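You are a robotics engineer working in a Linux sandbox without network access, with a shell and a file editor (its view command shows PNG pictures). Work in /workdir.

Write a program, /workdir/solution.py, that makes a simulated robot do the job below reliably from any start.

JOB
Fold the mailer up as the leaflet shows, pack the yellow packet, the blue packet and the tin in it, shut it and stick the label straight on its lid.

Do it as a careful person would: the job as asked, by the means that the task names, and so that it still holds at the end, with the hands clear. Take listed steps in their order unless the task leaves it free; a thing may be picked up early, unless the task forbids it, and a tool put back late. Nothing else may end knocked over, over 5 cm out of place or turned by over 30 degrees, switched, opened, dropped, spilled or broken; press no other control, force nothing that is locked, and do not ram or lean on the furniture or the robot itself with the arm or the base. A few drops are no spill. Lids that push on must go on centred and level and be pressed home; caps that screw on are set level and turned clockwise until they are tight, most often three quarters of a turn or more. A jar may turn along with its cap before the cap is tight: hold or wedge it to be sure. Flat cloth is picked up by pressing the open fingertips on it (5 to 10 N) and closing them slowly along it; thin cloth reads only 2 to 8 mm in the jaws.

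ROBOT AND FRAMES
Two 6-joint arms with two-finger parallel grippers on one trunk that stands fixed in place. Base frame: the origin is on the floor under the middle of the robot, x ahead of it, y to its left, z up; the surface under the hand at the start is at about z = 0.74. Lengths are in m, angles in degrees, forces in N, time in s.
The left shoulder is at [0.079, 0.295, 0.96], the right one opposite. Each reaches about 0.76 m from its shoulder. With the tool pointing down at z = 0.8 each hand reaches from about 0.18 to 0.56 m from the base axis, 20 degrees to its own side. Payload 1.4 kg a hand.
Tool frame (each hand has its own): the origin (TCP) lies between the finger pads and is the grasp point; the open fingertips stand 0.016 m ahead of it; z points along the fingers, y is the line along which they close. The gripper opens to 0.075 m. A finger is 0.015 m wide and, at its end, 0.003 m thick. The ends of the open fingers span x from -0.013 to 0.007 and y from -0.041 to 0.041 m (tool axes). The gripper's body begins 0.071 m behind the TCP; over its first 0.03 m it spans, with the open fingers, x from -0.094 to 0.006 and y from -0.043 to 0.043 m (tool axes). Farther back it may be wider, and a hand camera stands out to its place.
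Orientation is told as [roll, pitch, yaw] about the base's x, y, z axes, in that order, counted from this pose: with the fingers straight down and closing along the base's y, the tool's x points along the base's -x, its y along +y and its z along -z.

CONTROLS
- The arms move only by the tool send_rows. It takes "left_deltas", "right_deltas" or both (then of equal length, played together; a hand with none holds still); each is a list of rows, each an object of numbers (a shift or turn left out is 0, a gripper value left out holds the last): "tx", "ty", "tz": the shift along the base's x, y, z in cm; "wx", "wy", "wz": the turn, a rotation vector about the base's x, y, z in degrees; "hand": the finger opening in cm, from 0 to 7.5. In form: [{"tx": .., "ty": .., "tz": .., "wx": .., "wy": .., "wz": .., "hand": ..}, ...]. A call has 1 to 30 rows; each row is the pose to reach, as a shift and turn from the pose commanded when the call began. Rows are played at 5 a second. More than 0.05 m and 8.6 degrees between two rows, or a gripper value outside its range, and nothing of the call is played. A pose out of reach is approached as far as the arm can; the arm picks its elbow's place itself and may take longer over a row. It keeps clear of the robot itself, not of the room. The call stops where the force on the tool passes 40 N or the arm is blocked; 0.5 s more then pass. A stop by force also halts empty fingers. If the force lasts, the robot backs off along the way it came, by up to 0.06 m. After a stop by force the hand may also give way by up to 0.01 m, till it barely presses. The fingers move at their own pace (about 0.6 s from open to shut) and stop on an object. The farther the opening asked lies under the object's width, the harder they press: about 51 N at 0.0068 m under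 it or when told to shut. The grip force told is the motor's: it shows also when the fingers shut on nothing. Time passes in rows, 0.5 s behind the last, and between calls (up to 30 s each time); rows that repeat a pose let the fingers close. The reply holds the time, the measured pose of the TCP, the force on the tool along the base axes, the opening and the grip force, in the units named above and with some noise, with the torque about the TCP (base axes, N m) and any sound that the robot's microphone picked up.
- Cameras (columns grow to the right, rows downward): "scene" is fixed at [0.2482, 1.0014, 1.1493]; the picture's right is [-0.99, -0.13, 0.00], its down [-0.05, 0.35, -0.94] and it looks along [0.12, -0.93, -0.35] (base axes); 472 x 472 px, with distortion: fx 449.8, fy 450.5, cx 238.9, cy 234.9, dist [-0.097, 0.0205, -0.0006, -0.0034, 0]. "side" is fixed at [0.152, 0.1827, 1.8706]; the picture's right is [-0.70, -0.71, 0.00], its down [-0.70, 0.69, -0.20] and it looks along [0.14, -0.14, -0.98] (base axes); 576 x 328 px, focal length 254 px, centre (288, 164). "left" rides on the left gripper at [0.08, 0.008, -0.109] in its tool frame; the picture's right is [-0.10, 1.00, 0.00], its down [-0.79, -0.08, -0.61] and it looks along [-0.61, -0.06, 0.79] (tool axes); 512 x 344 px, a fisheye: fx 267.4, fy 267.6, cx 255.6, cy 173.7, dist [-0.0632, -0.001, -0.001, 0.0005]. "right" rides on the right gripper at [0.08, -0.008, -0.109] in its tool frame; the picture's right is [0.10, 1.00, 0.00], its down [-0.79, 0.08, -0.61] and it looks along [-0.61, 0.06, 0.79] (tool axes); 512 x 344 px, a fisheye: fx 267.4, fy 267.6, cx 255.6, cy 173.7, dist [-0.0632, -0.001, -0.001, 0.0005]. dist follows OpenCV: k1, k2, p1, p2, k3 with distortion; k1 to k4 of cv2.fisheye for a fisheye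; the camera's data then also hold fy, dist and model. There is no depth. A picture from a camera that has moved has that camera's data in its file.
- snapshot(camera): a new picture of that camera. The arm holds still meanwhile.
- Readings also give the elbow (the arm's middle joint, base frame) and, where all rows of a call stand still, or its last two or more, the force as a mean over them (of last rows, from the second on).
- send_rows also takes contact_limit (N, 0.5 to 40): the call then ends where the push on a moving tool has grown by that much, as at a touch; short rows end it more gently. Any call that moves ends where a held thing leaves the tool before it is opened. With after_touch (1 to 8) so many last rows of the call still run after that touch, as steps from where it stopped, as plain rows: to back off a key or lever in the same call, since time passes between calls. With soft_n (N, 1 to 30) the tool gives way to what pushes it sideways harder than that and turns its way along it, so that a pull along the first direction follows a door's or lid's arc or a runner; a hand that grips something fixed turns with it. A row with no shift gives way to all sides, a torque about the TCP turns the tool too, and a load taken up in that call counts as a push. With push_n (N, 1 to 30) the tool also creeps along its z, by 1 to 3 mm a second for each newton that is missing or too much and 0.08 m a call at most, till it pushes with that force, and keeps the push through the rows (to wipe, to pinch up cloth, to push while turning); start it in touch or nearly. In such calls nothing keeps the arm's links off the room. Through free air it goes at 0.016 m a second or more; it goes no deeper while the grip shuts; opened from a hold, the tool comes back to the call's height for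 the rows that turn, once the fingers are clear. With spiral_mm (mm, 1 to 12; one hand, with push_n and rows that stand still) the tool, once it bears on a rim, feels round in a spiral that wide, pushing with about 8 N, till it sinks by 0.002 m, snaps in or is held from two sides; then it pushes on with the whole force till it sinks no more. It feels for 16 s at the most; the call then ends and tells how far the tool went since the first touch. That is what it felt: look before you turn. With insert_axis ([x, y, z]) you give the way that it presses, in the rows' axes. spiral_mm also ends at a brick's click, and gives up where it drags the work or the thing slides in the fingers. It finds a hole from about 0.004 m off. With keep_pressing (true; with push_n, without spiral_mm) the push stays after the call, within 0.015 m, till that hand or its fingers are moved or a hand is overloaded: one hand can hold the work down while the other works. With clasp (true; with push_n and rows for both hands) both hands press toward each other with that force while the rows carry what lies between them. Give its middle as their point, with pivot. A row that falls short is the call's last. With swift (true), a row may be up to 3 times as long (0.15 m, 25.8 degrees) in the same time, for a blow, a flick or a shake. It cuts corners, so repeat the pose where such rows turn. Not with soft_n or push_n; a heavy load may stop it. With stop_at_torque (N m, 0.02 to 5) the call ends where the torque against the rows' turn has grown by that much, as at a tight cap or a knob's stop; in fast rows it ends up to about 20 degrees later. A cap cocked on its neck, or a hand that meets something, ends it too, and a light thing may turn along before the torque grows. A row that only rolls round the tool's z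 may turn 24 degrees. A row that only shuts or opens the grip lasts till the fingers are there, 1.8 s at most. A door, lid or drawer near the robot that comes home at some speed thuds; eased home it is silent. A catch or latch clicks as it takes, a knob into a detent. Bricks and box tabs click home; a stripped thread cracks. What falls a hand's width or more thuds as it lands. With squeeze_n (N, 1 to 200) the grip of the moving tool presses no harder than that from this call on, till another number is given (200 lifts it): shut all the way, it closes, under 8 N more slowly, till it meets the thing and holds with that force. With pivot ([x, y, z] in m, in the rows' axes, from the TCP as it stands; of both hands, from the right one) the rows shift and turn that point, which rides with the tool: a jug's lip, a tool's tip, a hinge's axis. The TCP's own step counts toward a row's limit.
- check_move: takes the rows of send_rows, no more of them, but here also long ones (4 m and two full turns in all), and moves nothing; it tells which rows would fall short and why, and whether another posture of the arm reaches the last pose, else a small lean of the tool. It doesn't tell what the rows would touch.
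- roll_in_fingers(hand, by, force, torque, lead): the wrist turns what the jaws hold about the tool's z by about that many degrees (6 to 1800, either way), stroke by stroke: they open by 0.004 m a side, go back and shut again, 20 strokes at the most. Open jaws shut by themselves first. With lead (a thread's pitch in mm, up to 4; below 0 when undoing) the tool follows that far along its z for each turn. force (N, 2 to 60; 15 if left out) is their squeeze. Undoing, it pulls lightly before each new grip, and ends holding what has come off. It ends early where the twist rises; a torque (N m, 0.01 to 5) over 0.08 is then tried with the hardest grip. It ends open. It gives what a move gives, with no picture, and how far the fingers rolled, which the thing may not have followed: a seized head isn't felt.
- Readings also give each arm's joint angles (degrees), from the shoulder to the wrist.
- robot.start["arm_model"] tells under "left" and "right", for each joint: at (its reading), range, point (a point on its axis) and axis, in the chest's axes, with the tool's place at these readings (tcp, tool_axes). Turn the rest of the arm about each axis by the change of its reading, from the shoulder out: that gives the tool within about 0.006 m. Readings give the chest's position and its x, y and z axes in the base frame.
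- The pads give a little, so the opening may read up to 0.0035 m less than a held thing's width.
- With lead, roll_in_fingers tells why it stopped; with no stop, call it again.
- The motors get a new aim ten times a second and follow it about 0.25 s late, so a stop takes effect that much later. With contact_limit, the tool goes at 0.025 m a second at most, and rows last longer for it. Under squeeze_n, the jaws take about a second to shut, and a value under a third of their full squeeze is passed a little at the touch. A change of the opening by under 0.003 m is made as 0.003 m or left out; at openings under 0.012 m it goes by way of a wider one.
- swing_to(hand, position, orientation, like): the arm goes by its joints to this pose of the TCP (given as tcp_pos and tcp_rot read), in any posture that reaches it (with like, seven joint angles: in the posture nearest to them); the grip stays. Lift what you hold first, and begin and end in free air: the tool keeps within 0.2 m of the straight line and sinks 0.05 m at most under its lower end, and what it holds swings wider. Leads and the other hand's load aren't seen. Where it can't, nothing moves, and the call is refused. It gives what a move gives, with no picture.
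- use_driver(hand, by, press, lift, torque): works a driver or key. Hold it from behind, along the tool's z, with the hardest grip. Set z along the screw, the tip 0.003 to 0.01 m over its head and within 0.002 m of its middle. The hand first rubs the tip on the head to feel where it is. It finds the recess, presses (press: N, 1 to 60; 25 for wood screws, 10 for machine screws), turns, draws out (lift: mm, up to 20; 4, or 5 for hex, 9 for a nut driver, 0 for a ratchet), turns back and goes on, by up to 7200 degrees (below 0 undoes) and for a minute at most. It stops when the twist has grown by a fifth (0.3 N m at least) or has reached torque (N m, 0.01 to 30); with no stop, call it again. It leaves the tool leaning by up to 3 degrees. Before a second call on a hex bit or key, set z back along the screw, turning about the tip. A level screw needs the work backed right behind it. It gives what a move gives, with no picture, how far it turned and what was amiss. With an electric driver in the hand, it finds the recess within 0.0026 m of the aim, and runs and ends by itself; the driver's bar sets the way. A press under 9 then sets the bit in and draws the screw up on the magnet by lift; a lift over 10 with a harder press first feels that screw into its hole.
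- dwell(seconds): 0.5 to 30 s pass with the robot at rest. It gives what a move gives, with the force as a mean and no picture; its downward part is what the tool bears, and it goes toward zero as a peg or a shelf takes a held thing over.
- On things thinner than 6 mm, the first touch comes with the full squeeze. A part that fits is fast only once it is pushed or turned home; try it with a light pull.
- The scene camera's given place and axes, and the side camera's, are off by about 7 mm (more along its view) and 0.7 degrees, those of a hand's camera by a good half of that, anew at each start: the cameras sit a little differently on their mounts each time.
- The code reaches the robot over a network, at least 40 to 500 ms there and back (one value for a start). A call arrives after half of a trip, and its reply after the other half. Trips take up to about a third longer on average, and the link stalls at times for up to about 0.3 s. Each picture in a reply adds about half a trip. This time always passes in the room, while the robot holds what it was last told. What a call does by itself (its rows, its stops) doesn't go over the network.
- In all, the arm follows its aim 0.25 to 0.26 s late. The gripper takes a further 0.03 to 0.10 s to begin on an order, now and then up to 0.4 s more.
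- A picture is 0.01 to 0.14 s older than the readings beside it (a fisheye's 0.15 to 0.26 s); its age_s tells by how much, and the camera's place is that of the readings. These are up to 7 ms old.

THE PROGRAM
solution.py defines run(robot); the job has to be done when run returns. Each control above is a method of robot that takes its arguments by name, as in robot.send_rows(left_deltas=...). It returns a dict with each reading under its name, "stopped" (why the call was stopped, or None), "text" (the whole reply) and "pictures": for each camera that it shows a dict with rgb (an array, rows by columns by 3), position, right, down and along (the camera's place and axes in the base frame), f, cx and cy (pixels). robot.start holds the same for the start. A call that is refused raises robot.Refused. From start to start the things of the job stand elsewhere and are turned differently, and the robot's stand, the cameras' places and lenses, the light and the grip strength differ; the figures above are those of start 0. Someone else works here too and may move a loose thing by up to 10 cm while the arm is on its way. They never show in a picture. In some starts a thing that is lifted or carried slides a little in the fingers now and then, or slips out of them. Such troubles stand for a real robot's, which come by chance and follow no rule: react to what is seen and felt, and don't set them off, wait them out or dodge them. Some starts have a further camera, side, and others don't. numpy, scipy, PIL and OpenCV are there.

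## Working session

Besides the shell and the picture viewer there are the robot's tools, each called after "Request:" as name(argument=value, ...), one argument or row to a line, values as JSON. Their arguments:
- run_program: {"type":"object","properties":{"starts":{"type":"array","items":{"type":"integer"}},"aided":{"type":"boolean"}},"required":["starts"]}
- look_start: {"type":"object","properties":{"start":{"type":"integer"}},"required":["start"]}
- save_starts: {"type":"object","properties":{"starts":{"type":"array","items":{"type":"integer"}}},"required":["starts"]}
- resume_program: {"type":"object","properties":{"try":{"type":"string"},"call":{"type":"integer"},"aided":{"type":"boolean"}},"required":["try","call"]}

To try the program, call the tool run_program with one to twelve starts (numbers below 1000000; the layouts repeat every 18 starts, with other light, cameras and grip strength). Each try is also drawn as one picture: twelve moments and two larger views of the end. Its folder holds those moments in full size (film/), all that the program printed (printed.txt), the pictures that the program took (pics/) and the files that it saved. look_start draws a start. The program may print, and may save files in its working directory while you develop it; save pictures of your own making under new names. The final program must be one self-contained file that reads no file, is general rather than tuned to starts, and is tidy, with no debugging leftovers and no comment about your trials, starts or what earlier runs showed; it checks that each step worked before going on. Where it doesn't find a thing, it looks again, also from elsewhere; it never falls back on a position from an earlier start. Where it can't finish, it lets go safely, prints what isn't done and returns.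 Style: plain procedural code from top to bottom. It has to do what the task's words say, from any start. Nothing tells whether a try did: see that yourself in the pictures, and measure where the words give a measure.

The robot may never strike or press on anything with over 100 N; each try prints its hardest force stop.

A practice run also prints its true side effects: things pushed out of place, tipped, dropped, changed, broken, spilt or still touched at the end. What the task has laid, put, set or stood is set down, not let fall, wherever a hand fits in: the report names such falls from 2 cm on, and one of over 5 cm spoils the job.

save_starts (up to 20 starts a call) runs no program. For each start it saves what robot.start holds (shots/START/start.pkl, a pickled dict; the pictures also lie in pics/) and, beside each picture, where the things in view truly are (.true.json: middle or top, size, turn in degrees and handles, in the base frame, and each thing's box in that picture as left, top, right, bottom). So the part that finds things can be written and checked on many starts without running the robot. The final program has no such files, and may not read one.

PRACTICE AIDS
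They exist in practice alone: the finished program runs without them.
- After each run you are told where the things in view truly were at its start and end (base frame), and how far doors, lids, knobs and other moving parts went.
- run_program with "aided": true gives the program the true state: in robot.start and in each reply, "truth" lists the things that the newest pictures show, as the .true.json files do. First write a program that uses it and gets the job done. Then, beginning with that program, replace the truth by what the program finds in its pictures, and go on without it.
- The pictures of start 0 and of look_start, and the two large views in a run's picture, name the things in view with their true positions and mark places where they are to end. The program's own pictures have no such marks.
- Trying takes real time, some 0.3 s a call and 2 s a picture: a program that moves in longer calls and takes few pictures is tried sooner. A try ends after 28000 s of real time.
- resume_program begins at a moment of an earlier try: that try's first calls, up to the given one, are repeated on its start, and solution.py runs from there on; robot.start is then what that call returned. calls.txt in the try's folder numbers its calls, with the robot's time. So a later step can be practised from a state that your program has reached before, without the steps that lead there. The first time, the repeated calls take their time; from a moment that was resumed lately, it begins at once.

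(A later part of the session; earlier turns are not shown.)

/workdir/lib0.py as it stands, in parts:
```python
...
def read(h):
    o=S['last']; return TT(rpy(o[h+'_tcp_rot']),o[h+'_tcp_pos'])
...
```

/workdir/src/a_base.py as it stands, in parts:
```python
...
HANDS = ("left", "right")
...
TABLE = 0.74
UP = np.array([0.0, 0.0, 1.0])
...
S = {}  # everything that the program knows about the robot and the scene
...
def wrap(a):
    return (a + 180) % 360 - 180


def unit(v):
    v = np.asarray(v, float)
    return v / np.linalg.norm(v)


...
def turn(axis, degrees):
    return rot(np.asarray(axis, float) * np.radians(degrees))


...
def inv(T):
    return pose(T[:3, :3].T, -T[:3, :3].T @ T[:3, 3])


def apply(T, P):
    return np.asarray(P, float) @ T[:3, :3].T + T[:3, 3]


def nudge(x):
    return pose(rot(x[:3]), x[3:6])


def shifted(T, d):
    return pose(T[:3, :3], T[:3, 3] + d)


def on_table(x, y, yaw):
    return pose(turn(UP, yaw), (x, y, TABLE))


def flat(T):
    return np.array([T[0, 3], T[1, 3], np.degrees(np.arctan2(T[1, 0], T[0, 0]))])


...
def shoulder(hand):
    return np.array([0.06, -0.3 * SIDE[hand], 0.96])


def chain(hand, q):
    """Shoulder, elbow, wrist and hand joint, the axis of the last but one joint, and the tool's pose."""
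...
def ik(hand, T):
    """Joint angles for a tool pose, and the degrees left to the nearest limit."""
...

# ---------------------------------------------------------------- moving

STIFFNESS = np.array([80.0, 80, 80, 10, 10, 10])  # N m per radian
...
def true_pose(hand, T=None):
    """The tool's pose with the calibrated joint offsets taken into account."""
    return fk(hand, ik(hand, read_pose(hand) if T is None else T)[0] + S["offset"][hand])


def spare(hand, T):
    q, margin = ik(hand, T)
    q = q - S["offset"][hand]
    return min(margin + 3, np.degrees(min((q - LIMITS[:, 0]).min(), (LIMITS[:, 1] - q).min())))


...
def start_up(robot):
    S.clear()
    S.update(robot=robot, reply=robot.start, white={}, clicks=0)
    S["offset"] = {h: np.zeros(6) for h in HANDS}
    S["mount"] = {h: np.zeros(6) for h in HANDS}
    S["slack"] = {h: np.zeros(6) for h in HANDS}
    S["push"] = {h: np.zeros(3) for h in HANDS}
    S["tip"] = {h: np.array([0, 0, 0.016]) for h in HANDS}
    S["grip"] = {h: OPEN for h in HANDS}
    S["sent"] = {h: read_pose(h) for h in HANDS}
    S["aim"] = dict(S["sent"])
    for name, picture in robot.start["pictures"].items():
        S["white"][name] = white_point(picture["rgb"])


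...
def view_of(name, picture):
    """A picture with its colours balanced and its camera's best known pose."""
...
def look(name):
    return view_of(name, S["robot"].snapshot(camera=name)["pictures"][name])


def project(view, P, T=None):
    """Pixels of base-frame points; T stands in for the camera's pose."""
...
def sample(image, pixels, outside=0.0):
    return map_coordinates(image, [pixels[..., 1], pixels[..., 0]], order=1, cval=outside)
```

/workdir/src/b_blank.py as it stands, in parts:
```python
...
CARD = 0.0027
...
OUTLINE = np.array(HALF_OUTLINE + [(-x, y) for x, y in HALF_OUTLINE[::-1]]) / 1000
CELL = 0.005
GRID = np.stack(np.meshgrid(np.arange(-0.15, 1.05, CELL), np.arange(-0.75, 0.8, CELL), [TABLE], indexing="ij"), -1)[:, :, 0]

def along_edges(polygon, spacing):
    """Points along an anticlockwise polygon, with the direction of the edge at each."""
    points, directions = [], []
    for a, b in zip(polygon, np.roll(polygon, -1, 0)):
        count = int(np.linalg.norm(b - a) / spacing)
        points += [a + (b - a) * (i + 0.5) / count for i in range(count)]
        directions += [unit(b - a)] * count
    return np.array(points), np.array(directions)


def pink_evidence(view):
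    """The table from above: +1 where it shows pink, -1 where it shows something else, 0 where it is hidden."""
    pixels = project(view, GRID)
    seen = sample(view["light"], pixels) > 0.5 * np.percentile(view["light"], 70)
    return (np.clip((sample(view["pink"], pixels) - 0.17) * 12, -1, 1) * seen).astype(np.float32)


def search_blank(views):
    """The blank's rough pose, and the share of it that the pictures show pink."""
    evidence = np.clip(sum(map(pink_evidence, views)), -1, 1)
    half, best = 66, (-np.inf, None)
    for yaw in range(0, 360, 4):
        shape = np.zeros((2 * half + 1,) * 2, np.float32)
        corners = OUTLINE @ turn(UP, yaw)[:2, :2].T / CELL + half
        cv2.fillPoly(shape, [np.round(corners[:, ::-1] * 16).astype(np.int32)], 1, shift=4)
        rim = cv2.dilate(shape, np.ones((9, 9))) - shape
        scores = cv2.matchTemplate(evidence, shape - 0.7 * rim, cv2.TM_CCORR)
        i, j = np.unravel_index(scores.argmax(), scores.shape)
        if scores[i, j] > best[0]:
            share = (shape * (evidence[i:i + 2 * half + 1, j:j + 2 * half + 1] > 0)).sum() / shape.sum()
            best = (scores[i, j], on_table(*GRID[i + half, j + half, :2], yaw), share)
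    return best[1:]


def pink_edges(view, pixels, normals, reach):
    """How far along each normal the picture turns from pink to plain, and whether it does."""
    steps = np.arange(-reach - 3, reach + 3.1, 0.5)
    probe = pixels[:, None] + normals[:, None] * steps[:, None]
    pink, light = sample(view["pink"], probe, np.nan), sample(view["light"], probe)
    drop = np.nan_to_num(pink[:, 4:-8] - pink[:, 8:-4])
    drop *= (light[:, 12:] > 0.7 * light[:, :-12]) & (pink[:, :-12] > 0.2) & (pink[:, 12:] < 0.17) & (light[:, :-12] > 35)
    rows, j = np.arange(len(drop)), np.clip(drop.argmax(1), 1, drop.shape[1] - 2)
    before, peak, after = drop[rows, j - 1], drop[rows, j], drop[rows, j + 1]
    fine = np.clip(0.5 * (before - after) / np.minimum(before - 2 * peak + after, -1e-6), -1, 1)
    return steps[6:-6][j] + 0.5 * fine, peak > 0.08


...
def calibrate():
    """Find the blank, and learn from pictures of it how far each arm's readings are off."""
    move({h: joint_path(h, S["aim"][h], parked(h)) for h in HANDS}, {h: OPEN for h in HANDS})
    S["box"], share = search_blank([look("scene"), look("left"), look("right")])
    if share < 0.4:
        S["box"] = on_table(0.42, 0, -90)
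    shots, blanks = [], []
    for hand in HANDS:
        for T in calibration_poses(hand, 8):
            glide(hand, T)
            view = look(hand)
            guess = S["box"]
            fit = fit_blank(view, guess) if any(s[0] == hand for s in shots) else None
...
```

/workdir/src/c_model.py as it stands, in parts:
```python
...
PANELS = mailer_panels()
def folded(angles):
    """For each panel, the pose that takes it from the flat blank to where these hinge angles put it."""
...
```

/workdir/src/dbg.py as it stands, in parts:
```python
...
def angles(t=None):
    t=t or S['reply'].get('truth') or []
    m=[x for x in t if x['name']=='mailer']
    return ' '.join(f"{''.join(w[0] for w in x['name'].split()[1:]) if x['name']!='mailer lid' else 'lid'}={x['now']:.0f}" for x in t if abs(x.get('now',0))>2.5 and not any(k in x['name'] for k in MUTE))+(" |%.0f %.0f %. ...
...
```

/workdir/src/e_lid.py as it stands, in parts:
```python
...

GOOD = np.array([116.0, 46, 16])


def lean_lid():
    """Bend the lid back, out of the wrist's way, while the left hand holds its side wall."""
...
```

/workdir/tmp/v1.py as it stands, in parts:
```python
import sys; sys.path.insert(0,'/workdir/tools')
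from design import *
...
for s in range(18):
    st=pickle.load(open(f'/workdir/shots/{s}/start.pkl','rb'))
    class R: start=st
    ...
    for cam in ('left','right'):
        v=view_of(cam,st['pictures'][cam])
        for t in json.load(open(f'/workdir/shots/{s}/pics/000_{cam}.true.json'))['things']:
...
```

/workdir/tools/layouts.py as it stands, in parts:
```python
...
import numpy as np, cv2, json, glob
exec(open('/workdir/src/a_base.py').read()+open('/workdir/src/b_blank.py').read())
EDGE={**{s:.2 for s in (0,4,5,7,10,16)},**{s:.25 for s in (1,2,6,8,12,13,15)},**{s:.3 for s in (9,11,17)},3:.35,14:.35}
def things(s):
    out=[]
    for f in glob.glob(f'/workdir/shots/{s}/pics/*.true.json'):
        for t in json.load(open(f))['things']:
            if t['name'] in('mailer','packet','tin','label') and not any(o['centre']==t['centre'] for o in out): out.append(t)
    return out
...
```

View /workdir/tmp/a.png

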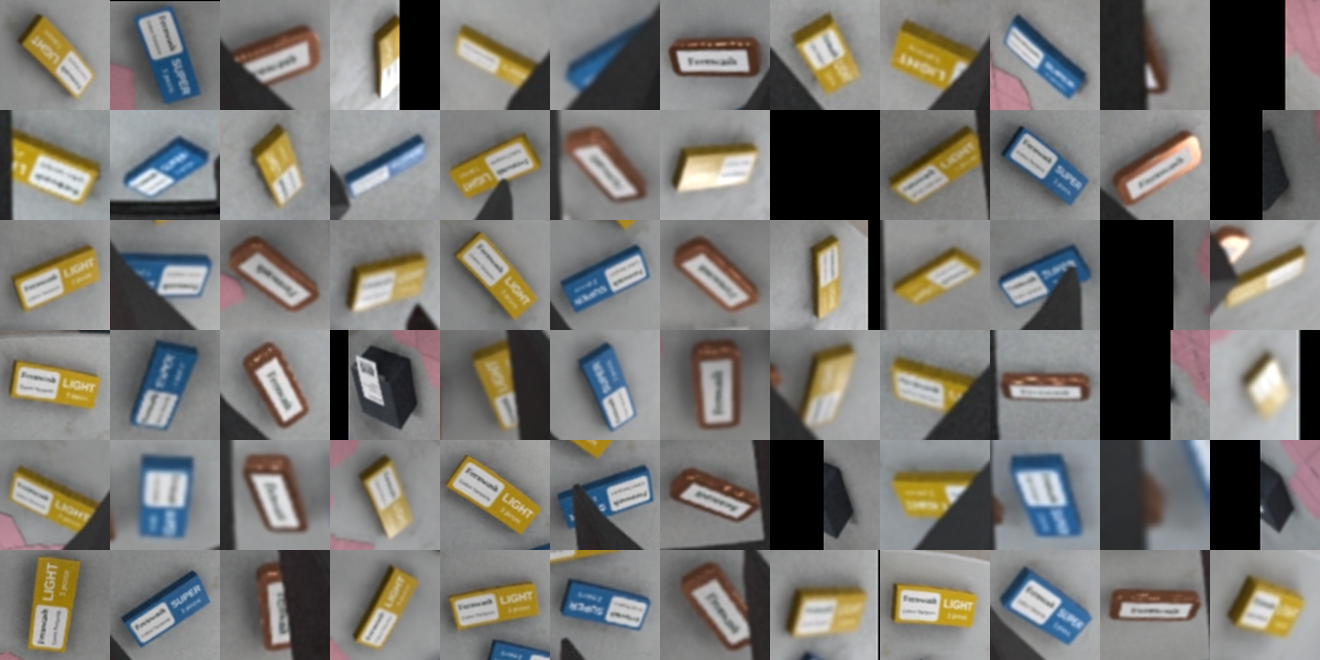

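```bash
cd /workdir; cat > tmp/v2.py <<'EOF'
import sys; sys.path.insert(0,'/workdir/tools')
from design import *
import pickle,json
ims=[]
for s in range(18):
    st=pickle.load(open(f'/workdir/shots/{s}/start.pkl','rb'))
    class R: start=st
    start_up(R)
    for cam in ('left',):
        v=view_of(cam,st['pictures'][cam]); r,g,b=v['tint'].transpose(2,0,1); hue=np.degrees(np.arctan2(g-b,r-g)); ch=np.hypot(g-b,r-g)
        ok=(v['light']>30)
        H,_,_=np.histogram2d(ch[ok],(hue[ok]+40)%360,bins=(70,180),range=((0,1.4),(0,360)))
        im=cv2.resize((255-np.clip(np.log1p(H)*60,0,255)).astype(np.uint8),None,fx=2,fy=2,interpolation=0)
        for a in (0,45,90,225): cv2.line(im,(a+40,0),(a+40,139),128)
        cv2.line(im,(0,20),(359,20),128); cv2.putText(im,str(s),(320,130),0,.5,0); cv2.rectangle(im,(0,0),(359,139),0); ims.append(im)
cv2.imwrite('/workdir/tmp/a.png',np.vstack([np.hstack(ims[i:i+3]) for i in range(0,18,3)]))
EOF
python3 tmp/v2.py && echo ok
```

```text
ok
```

View /workdir/tmp/a.png

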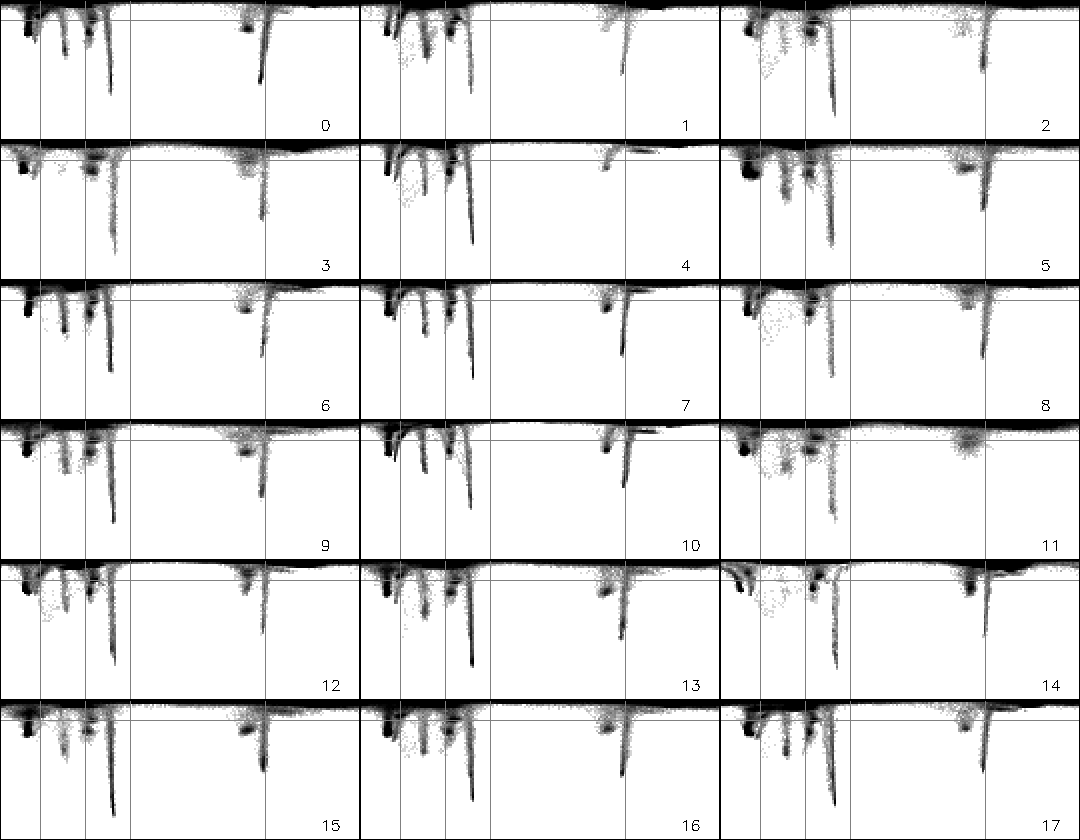

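```bash
cd /workdir
python3 - <<'EOF'
import re
p='/workdir/src/a_base.py'; s=open(p).read()
s=s.replace('''# ---------------------------------------------------------------- moving
''','''BALLS = np.array([(-12, 0, -22, 22), (-20, 0, -72, 44), (-66, 0, -72, 44), (-44, 0, -140, 36), (30, 0, -117, 18), (82, 0, -116, 28)]) / 1000


def balls(hand, T):
    """Centres and radii of balls that cover the hand and its arm."""
    (base, elbow, wrist, joint), swing, _ = chain(hand, ik(hand, T)[0])
    arm = np.vstack([np.linspace(elbow, wrist, 5), joint, joint + 0.06 * swing])
    return np.vstack([apply(T, BALLS[:, :3]), arm]), np.r_[BALLS[:, 3], [0.04] * len(arm)]


def from_block(points, middle, half):
    return np.linalg.norm(np.maximum(abs(points - middle) - half, 0), axis=1)


def can_reach(hand, T, margin=8):
    """Whether the pose is within the joints' range and clear of the robot's stand, the table and the label feeder."""
    if spare(hand, T) < margin:
        return False
    centres, radii = balls(hand, T)
    stand = from_block(centres, (0, 0, 0.865), (0.145, 0.45, 0.03)) - 0.025
    feeder = from_block(apply(inv(S["feeder"]), centres), (0, 0.038, -0.04), (0.06, 0.059, 0.04)) - 0.002
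    return min((stand - radii).min(), (feeder - radii).min(), (centres[:, 2] - TABLE - radii)[1:].min() - 0.008) > 0


def apart(left, right):
    (a, r), (b, s) = balls("left", left), balls("right", right)
    return (np.linalg.norm(a[:, None] - b, axis=2) - r[:, None] - s).min()


def radial(hand, point):
    """Distance and heading of a point from the hand's shoulder."""
    x, y = np.asarray(point)[:2] - shoulder(hand)[:2]
    return np.hypot(x, y), np.degrees(np.arctan2(y, x))


# ---------------------------------------------------------------- moving
''')
s=s.replace('''    S.update(robot=robot, reply=robot.start, white={}, clicks=0)''','''    S.update(robot=robot, reply=robot.start, white={}, clicks=0, angles={}, goods={}, feeder=np.eye(4))''')
open(p,'w').write(s)
EOF
cat > src/c_see.py <<'EOF'


# ---------------------------------------------------------------- seeing the mailer

def dense(outline):
    corners = np.c_[outline, np.zeros(len(outline))] / 1000
    return np.vstack([np.linspace(a, b, int(np.linalg.norm(b - a) / 0.006) + 1, endpoint=False) for a, b in zip(corners, np.roll(corners, -1, 0))])


LOOPS = [dense(panel[3]) for panel in PANELS.values()]
RIM = np.vstack(LOOPS)
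RIM_STEP = np.vstack([np.roll(loop, -1, 0) - loop for loop in LOOPS])
RIM_PANEL = np.concatenate([np.full(len(loop), i) for i, loop in enumerate(LOOPS)])
HINGES = list(PANELS)[1:]


def panel_frames(state):
    """The panels' poses for a state: the mailer's x, y and yaw, then its hinges' angles."""
    frames = folded(dict(zip(HINGES, state[3:])))
    return on_table(*state[:3]) @ np.array([frames[name] for name in PANELS])


def placed(frames, panels, points):
    return np.einsum("nij,nj->ni", frames[panels, :3, :3], points) + frames[panels, :3, 3]


def silhouette(view, frames, T):
    """Where the mailer would show, and the rims of the panels' faces that are turned to the camera."""
    inner = ((T[:3, 3] - frames[:, :3, 3]) * frames[:, :3, 2]).sum(1) > CARD / 2
    rim = RIM + np.outer(inner[RIM_PANEL], UP * CARD)
    pixels = project(view, placed(frames, RIM_PANEL, rim), T)
    mask = np.zeros(view["light"].shape, np.uint8)
    for i in range(len(LOOPS)):
        cv2.fillPoly(mask, [np.round(pixels[RIM_PANEL == i] * 16).astype(np.int32)], 1, shift=4)
    return mask, rim


def weigh(view):
    """Adds to a view how much each pixel speaks for card: not at all where an arm may hide it."""
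    hidden = np.zeros(view["light"].shape, np.uint8)
    for hand in set(HANDS) - {view["name"]}:
        for centre, radius in zip(*balls(hand, true_pose(hand))):
            sight = centre - view["pose"][:3, 3]
            if unit(sight) @ view["pose"][:3, 2] > 0.1:
                cv2.circle(hidden, np.round(project(view, centre)).astype(int).tolist(), int(view["f"] * radius / np.linalg.norm(sight)), 1, -1)
    level = np.percentile(view["light"], 70)
    pink = np.clip((view["pink"] - 0.17) * 12, -1, 1)
    view["evidence"] = pink * np.where(pink > 0, view["light"] > 0.2 * level, (view["light"] > 0.55 * level) & (hidden == 0))
    view["hidden"] = hidden * (pink < 0)
    return view


def rough_fit(views, state, spread):
    """Climb to the state whose silhouettes cover the most card and the least else."""
    def score(x):
        frames = panel_frames(x)
        covers = [(v["evidence"][silhouette(v, frames, v["pose"])[0] > 0].sum(), np.linalg.norm(v["pose"][:3, 3] - frames[0, :3, 3])) for v in views]
        return sum(cover * (max(far, 0.15) / v["f"]) ** 2 for v, (cover, far) in zip(views, covers)) - 2e-5 * (((x - state) / spread) ** 2).sum()

    best, top = state, score(state)
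    for size in (1.5, 0.7, 0.3):
        for _ in range(4):
            before = top
            for step in np.diag(spread * size)[np.r_[True, True, True, spread[3:] > 6]]:
                for x in (best + step, best - step):
                    best, top = max((best, top), (x, score(x)), key=lambda pair: pair[1])
            if top == before:
                break
    return best


def outline_edges(view, frames, T, reach):
    """Points of the silhouette: panel, place on it, normal in the picture and the edge found along it; and how many were in sight."""
    mask, rim = silhouette(view, frames, T)
    points = rim + RIM_STEP / 2
    pixels = project(view, placed(frames, RIM_PANEL, points), T)
    along = project(view, placed(frames, RIM_PANEL, points + RIM_STEP / 2), T) - pixels
    normals = along[:, ::-1] * [1, -1] / (np.linalg.norm(along, axis=1, keepdims=True) + 1e-9)
    ahead, behind = (sum(sample(mask, pixels + normals * d * sg, 1) for d in (1.6, 5)) for sg in (1, -1))
    normals[behind < ahead] *= -1
    keep = np.flatnonzero((np.minimum(ahead, behind) == 0) & (np.maximum(ahead, behind) > 0) & (sample(view["hidden"], pixels + 3 * normals, 1) == 0))
    offsets, found = pink_edges(view, pixels[keep], normals[keep], reach)
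    in_sight = found | (abs(sample(view["evidence"], pixels[keep] + 3 * normals[keep]) * sample(view["evidence"], pixels[keep] - 3 * normals[keep])) > 0.3)
    keep = keep[found]
    return (RIM_PANEL[keep], points[keep], normals[keep], pixels[keep] + normals[keep] * offsets[found, None]), in_sight.sum()


def fine_fit(views, state, expected, spread):
    """Fit state and cameras to the pink edges. Gives the state, its uncertainty and the share of the outline that agrees."""
    loose = [[0.012] * 3 + [0.008] * 3 if v["name"] == "scene" else [0.003] * 3 + [0.001] * 3 for v in views]
    scale, count = np.r_[spread, np.ravel(loose)], len(state)
    x = np.r_[state - expected, np.zeros(6 * len(views))] / scale

    def unpack(x):
        values = x * scale
        return panel_frames(expected + values[:count]), [v["pose"] @ nudge(n) for v, n in zip(views, values[count:].reshape(-1, 6))]

    def misfit(x):
        frames, poses = unpack(x)
        return np.concatenate([((project(v, placed(frames, panels, points), T) - target) * normals).sum(1)
                               for v, T, (panels, points, normals, target) in zip(views, poses, edges)])

    for reach in (20, 14, 9, 6, 4, 3):
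        frames, poses = unpack(x)
        edges, in_sight = zip(*(outline_edges(v, frames, T, reach) for v, T in zip(views, poses)))
        errors = misfit(x)
        slopes = np.stack([(misfit(x + step) - errors) / 1e-3 for step in np.eye(len(x)) * 1e-3], 1)
        step = np.zeros(len(x))
        for _ in range(6):
            weights = 0.25 / (1 + ((errors + slopes @ step) / (reach / 4)) ** 2) ** 1.5
            stiffness = (slopes.T * weights) @ slopes + np.eye(len(x))
            step = -np.linalg.solve(stiffness, (slopes.T * weights) @ errors + x)
        x = x + step
    doubt = np.sqrt(np.diag(np.linalg.inv(stiffness))) * scale
    return expected + (x * scale)[:count], doubt[:count], (abs(errors + slopes @ step) < 1.5).sum() / (sum(in_sight) + 10)


def fit_mailer(views, box, angles, unsure):
    expected = np.r_[flat(box), [angles.get(name, 0) for name in HINGES]]
    spread = np.r_[0.02, 0.02, 8, [15 if name in unsure else 3 for name in HINGES]]
    fit = fine_fit(views, expected, expected, spread)
    if fit[2] < 0.85:
        fit = max(fit, fine_fit(views, rough_fit(views, expected, spread), expected, spread), key=lambda f: f[2])
    return fit


def locate(*unsure, cameras=("left", "right", "scene")):
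    """Take the mailer's place, and the angles of the hinges named, from new pictures."""
    views = [weigh(look(name)) for name in cameras]
    state, doubt, share = fit_mailer(views, S["box"], S["angles"], unsure)
    state, doubt, share = seen(views, unsure, state, doubt, share)  #DBG
    if share < 0.55 or doubt[:2].max() > 0.003:
        return False
    S["box"] = on_table(*state[:3])
    S["angles"].update({name: state[3 + HINGES.index(name)] for name in unsure})
    return True


# ---------------------------------------------------------------- seeing the goods and the label

GOOD = np.array([116.0, 46, 16])
HUES = {"tin": 25, "yellow packet": 70, "blue packet": 223}
LABEL_HEIGHT = 0.075


def find_good(view, name):
    """The good's place, if the picture shows all of it lying flat."""
    cell = 0.0015
    grid = plane((0.5, 0.3), 0.45, cell, GOOD[2] / 2000)
    red, green, blue = view["tint"].transpose(2, 0, 1)
    coloured = (abs(wrap(np.degrees(np.arctan2(green - blue, red - green)) - HUES[name])) < 13) & (np.hypot(green - blue, red - green) > 0.24)
    mask = (sample(coloured.astype(np.float32), project(view, grid)) > 0.5).astype(np.uint8)
    mask = cv2.morphologyEx(cv2.morphologyEx(mask, cv2.MORPH_CLOSE, np.ones((5, 5))), cv2.MORPH_OPEN, np.ones((2, 2)))
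    for contour in cv2.findContours(mask, cv2.RETR_EXTERNAL, cv2.CHAIN_APPROX_SIMPLE)[0]:
        corners = grid[0, 0, :2] + (cv2.boxPoints(cv2.minAreaRect(contour))[:, ::-1] - 0.5) * cell
        short, long = sorted([corners[1] - corners[0], corners[2] - corners[1]], key=np.linalg.norm)
        place = on_table(*corners.mean(0), np.degrees(np.arctan2(long[1], long[0])))
        sight = apply(inv(place), view["pose"][:3, 3])
        extra = np.linalg.norm([long, short], axis=1) * 1000 - GOOD[:2] - GOOD[2] * abs(sight[:2] / sight[2])
        if -10 < extra.min() and extra.max() < 7:
            return place
    return None


def find_label(view):
    """The label's place on its feeder, if the picture shows it."""
    def rectangle(x, near, far):
        return np.array([(-x, near), (x, near), (x, far), (-x, far)]) / 1000

    patches = [(rectangle(58, -19, 95), -1), (rectangle(30, -19, 45), 2)]
    middle, reach, cell, yaws = (0.42, -0.3), 0.42, 0.004, np.arange(0, 360, 6)
    for _ in range(2):
        grid = plane(middle, reach, cell, LABEL_HEIGHT)
        level = 0.6 * np.percentile(view["light"], 70)
        evidence = np.clip(3 * np.log((sample(view["light"], project(view, grid), level) + 1) / level), -1, 1)
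        place, share = match(evidence, grid, patches, yaws)
        middle, reach, cell, yaws = place[:2, 3], 0.13, 0.0008, flat(place)[2] + np.arange(-7, 7.1, 0.5)
    return shifted(place, UP * LABEL_HEIGHT) if share > 0.72 else None
EOF
python3 - <<'EOF'
p='/workdir/src/b_blank.py'; s=open(p).read()
a=s.index('CELL = 0.005'); b=s.index('def along_edges')
s=s[:a]+'''

def plane(middle, reach, cell, height=0.0):
    """A square grid of points at a height over the table."""
    steps = np.arange(-reach, reach, cell)
    return np.stack(np.meshgrid(middle[0] + steps, middle[1] + steps, [TABLE + height], indexing="ij"), -1)[:, :, 0]


def match(evidence, grid, patches, yaws):
    """The place where a pattern of weighted polygons suits the evidence on the grid best, and how well (1 at most)."""
    cell = grid[1, 0, 0] - grid[0, 0, 0]
    half, best = int(np.linalg.norm(patches[0][0], axis=1).max() / cell) + 1, (None, -np.inf)
    for yaw in yaws:
        pattern = np.zeros((2 * half + 1,) * 2, np.float32)
        for outline, weight in patches:
            corners = outline @ turn(UP, yaw)[:2, :2].T / cell + half
            cv2.fillPoly(pattern, [np.round(corners[:, ::-1] * 16).astype(np.int32)], weight, shift=4)
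        scores = cv2.matchTemplate(evidence.astype(np.float32), pattern, cv2.TM_CCORR) / abs(pattern).sum()
        i, j = np.unravel_index(scores.argmax(), scores.shape)
        if scores[i, j] > best[1]:
            best = on_table(*grid[i + half, j + half, :2], yaw), scores[i, j]
    return best


'''+s[b:]
a=s.index('def pink_evidence'); b=s.index('def pink_edges')
s=s[:a]+'''def search_blank(views):
    """The flat blank's rough pose, and how well the pictures agree with it."""
    grid, evidence = plane((0.45, 0.03), 0.62, 0.005), 0
    for view in views:
        pixels = project(view, grid)
        lit = sample(view["light"], pixels) > 0.5 * np.percentile(view["light"], 70)
        evidence = evidence + np.clip((sample(view["pink"], pixels) - 0.17) * 12, -1, 1) * lit
    surround = (OUTLINE - (0, 0.05)) * 1.14 + (0, 0.05)
    return match(np.clip(evidence, -1, 1), grid, [(surround, -0.7), (OUTLINE, 1)], range(0, 360, 4))


'''+s[b:]
s=s.replace("if share < 0.4:","if share < 0.3:")
open(p,'w').write(s)
p='/workdir/src/e_lid.py'; s=open(p).read()
s=s.replace('''GOOD = np.array([116.0, 46, 16])


''','')
open(p,'w').write(s)
EOF
cat > tmp/v3.py <<'EOF'
import sys; sys.path.insert(0,'/workdir/tools')
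from design import *
import pickle,json,time
from layouts import things
np.set_printoptions(precision=3,suppress=True)
for s in range(18):
    st=pickle.load(open(f'/workdir/shots/{s}/start.pkl','rb'))
    class R: start=st
    start_up(R); T=things(s); V={c:view_of(c,st['pictures'][c]) for c in ('left','right','scene')}
    t0=time.time(); b,sh=search_blank(list(V.values())); m=[t for t in T if t['name']=='mailer'][0]
    line=f"{s} blank {sh:.2f} {np.round((flat(b)[:2]-m['centre'][:2])*1000)} {wrap(flat(b)[2]-m['yaw']):.0f} |"
    for c in ('left','scene'):
        for n in HUES:
            p=find_good(V[c],n)
            if p is None: line+=' -'; continue
            g=min([t for t in T if t['name'] in('packet','tin')],key=lambda t:np.hypot(*(p[:2,3]-t['centre'][:2])))
            line+=f" {n[0]}{np.hypot(*(p[:2,3]-g['centre'][:2]))*1000:.0f}/{wrap(2*(flat(p)[2]-g['yaw']))/2:.0f}"
        line+=' |'
    for c in ('right','scene'):
        p=find_label(V[c]); g=[t for t in T if t['name']=='label'][0]
        line+=' -' if p is None else f" L{np.hypot(*(p[:2,3]-g['centre'][:2]))*1000:.0f}/{wrap(flat(p)[2]-g['yaw']):.0f}"
    print(line,'%.1fs'%(time.time()-t0))
EOF
python3 tmp/v3.py
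```

```text
0 blank 0.88 [10. -6.] 2 | - y2/1 b4/2 | t5/-0 y8/1 b8/-1 | L399/-61 L24/14 0.7s
1 blank 0.72 [-18. -46.] 3 | t29/-0 - - | t42/-1 - - | L320/-54 - 0.7s
2 blank 0.83 [-10.  -2.] 0 | - - - | t10/-0 y11/-1 - | L193/-52 L15/8 0.6s
3 blank 0.92 [-1. -1.] 0 | - - - | - y7/0 - | L261/-102 L7/-2 0.7s
4 blank 0.84 [-12.  20.] -4 | t23/2 y19/-0 - | t28/1 - - | L292/-26 - 0.7s
5 blank 0.84 [  3. -13.] 2 | t24/1 y19/1 b17/1 | t23/-1 - b24/-1 | L8/-2 L70/0 0.6s
6 blank 0.91 [  2. -15.] -0 | t16/-0 y21/1 - | - y31/-2 - | L26/13 L15/-1 0.6s
7 blank 0.83 [10. 28.] -3 | t26/1 y13/1 b15/-0 | t71/-0 y77/1 - | L397/-84 - 0.6s
8 blank 0.89 [ 6. -7.] -2 | - y31/1 b19/-1 | t7/1 y9/0 b7/0 | L362/-102 L17/6 0.7s
9 blank 0.88 [ 17. -17.] -1 | t12/2 y10/3 b3/2 | t12/1 y11/0 b14/1 | L348/12 L39/-0 0.6s
10 blank 0.88 [ 2. -3.] 1 | t15/3 y9/-7 b21/2 | t13/-32 y30/-1 - | L29/2 L17/-1 0.6s
11 blank 0.87 [ -8. -12.] -1 | - - - | t7/-0 y10/-0 b9/0 | L247/13 L16/8 0.6s
12 blank 0.86 [-4.  8.] -2 | - y9/0 - | - - - | L299/-59 L10/-2 0.6s
13 blank 0.90 [-6.  4.] 2 | t24/1 y8/-1 - | t18/4 y7/1 b10/1 | L314/-67 - 0.6s
14 blank 0.77 [14. -2.] -1 | - - b31/-1 | - y13/3 b14/-1 | L13/-2 - 0.6s
15 blank 0.86 [-6. -8.] 2 | - y14/-2 b12/-3 | t12/-7 y3/-1 b8/-7 | L146/-58 L5/-1 0.7s
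16 blank 0.79 [-1. 19.] -1 | - y15/-6 b19/-4 | t21/-2 y23/1 b22/1 | L259/-54 - 0.7s
17 blank 0.89 [-5. -5.] -2 | t9/-1 y11/-1 b12/-1 | - y57/3 b59/4 | L230/-71 L5/-0 0.6s
```

```bash
cd /workdir; cat > tmp/v4.py <<'EOF'
import sys; sys.path.insert(0,'/workdir/tools')
from design import *
import design,pickle
ims=[]; m0=design.match; last=[]
def m(*a): r=m0(*a); last.append(r); return r
design.match=m
for s in (0,1,2,5,6,9,10,14):
    st=pickle.load(open(f'/workdir/shots/{s}/start.pkl','rb'))
    class R: start=st
    start_up(R); v=view_of('right',st['pictures']['right']); find_label(v); p,sh=last[-1]; p=shifted(p,UP*.075)
    im=v['rgb'][:,:,::-1].copy()
    for x,a,b in ((58,-19,95),(30,-45,45)): cv2.polylines(im,[project(v,apply(p,np.array([(-x,a,0),(x,a,0),(x,b,0),(-x,b,0)])/1000)).astype(np.int32)],True,(0,255,0))
    cv2.putText(im,'%d %.2f'%(s,sh),(5,30),0,1,(0,255,255)); ims.append(cv2.resize(im,None,fx=.65,fy=.65))
cv2.imwrite('/workdir/tmp/a.png',np.vstack([np.hstack(ims[i:i+4]) for i in (0,4)]))
EOF
python3 tmp/v4.py && echo ok
```

```text
ok
```

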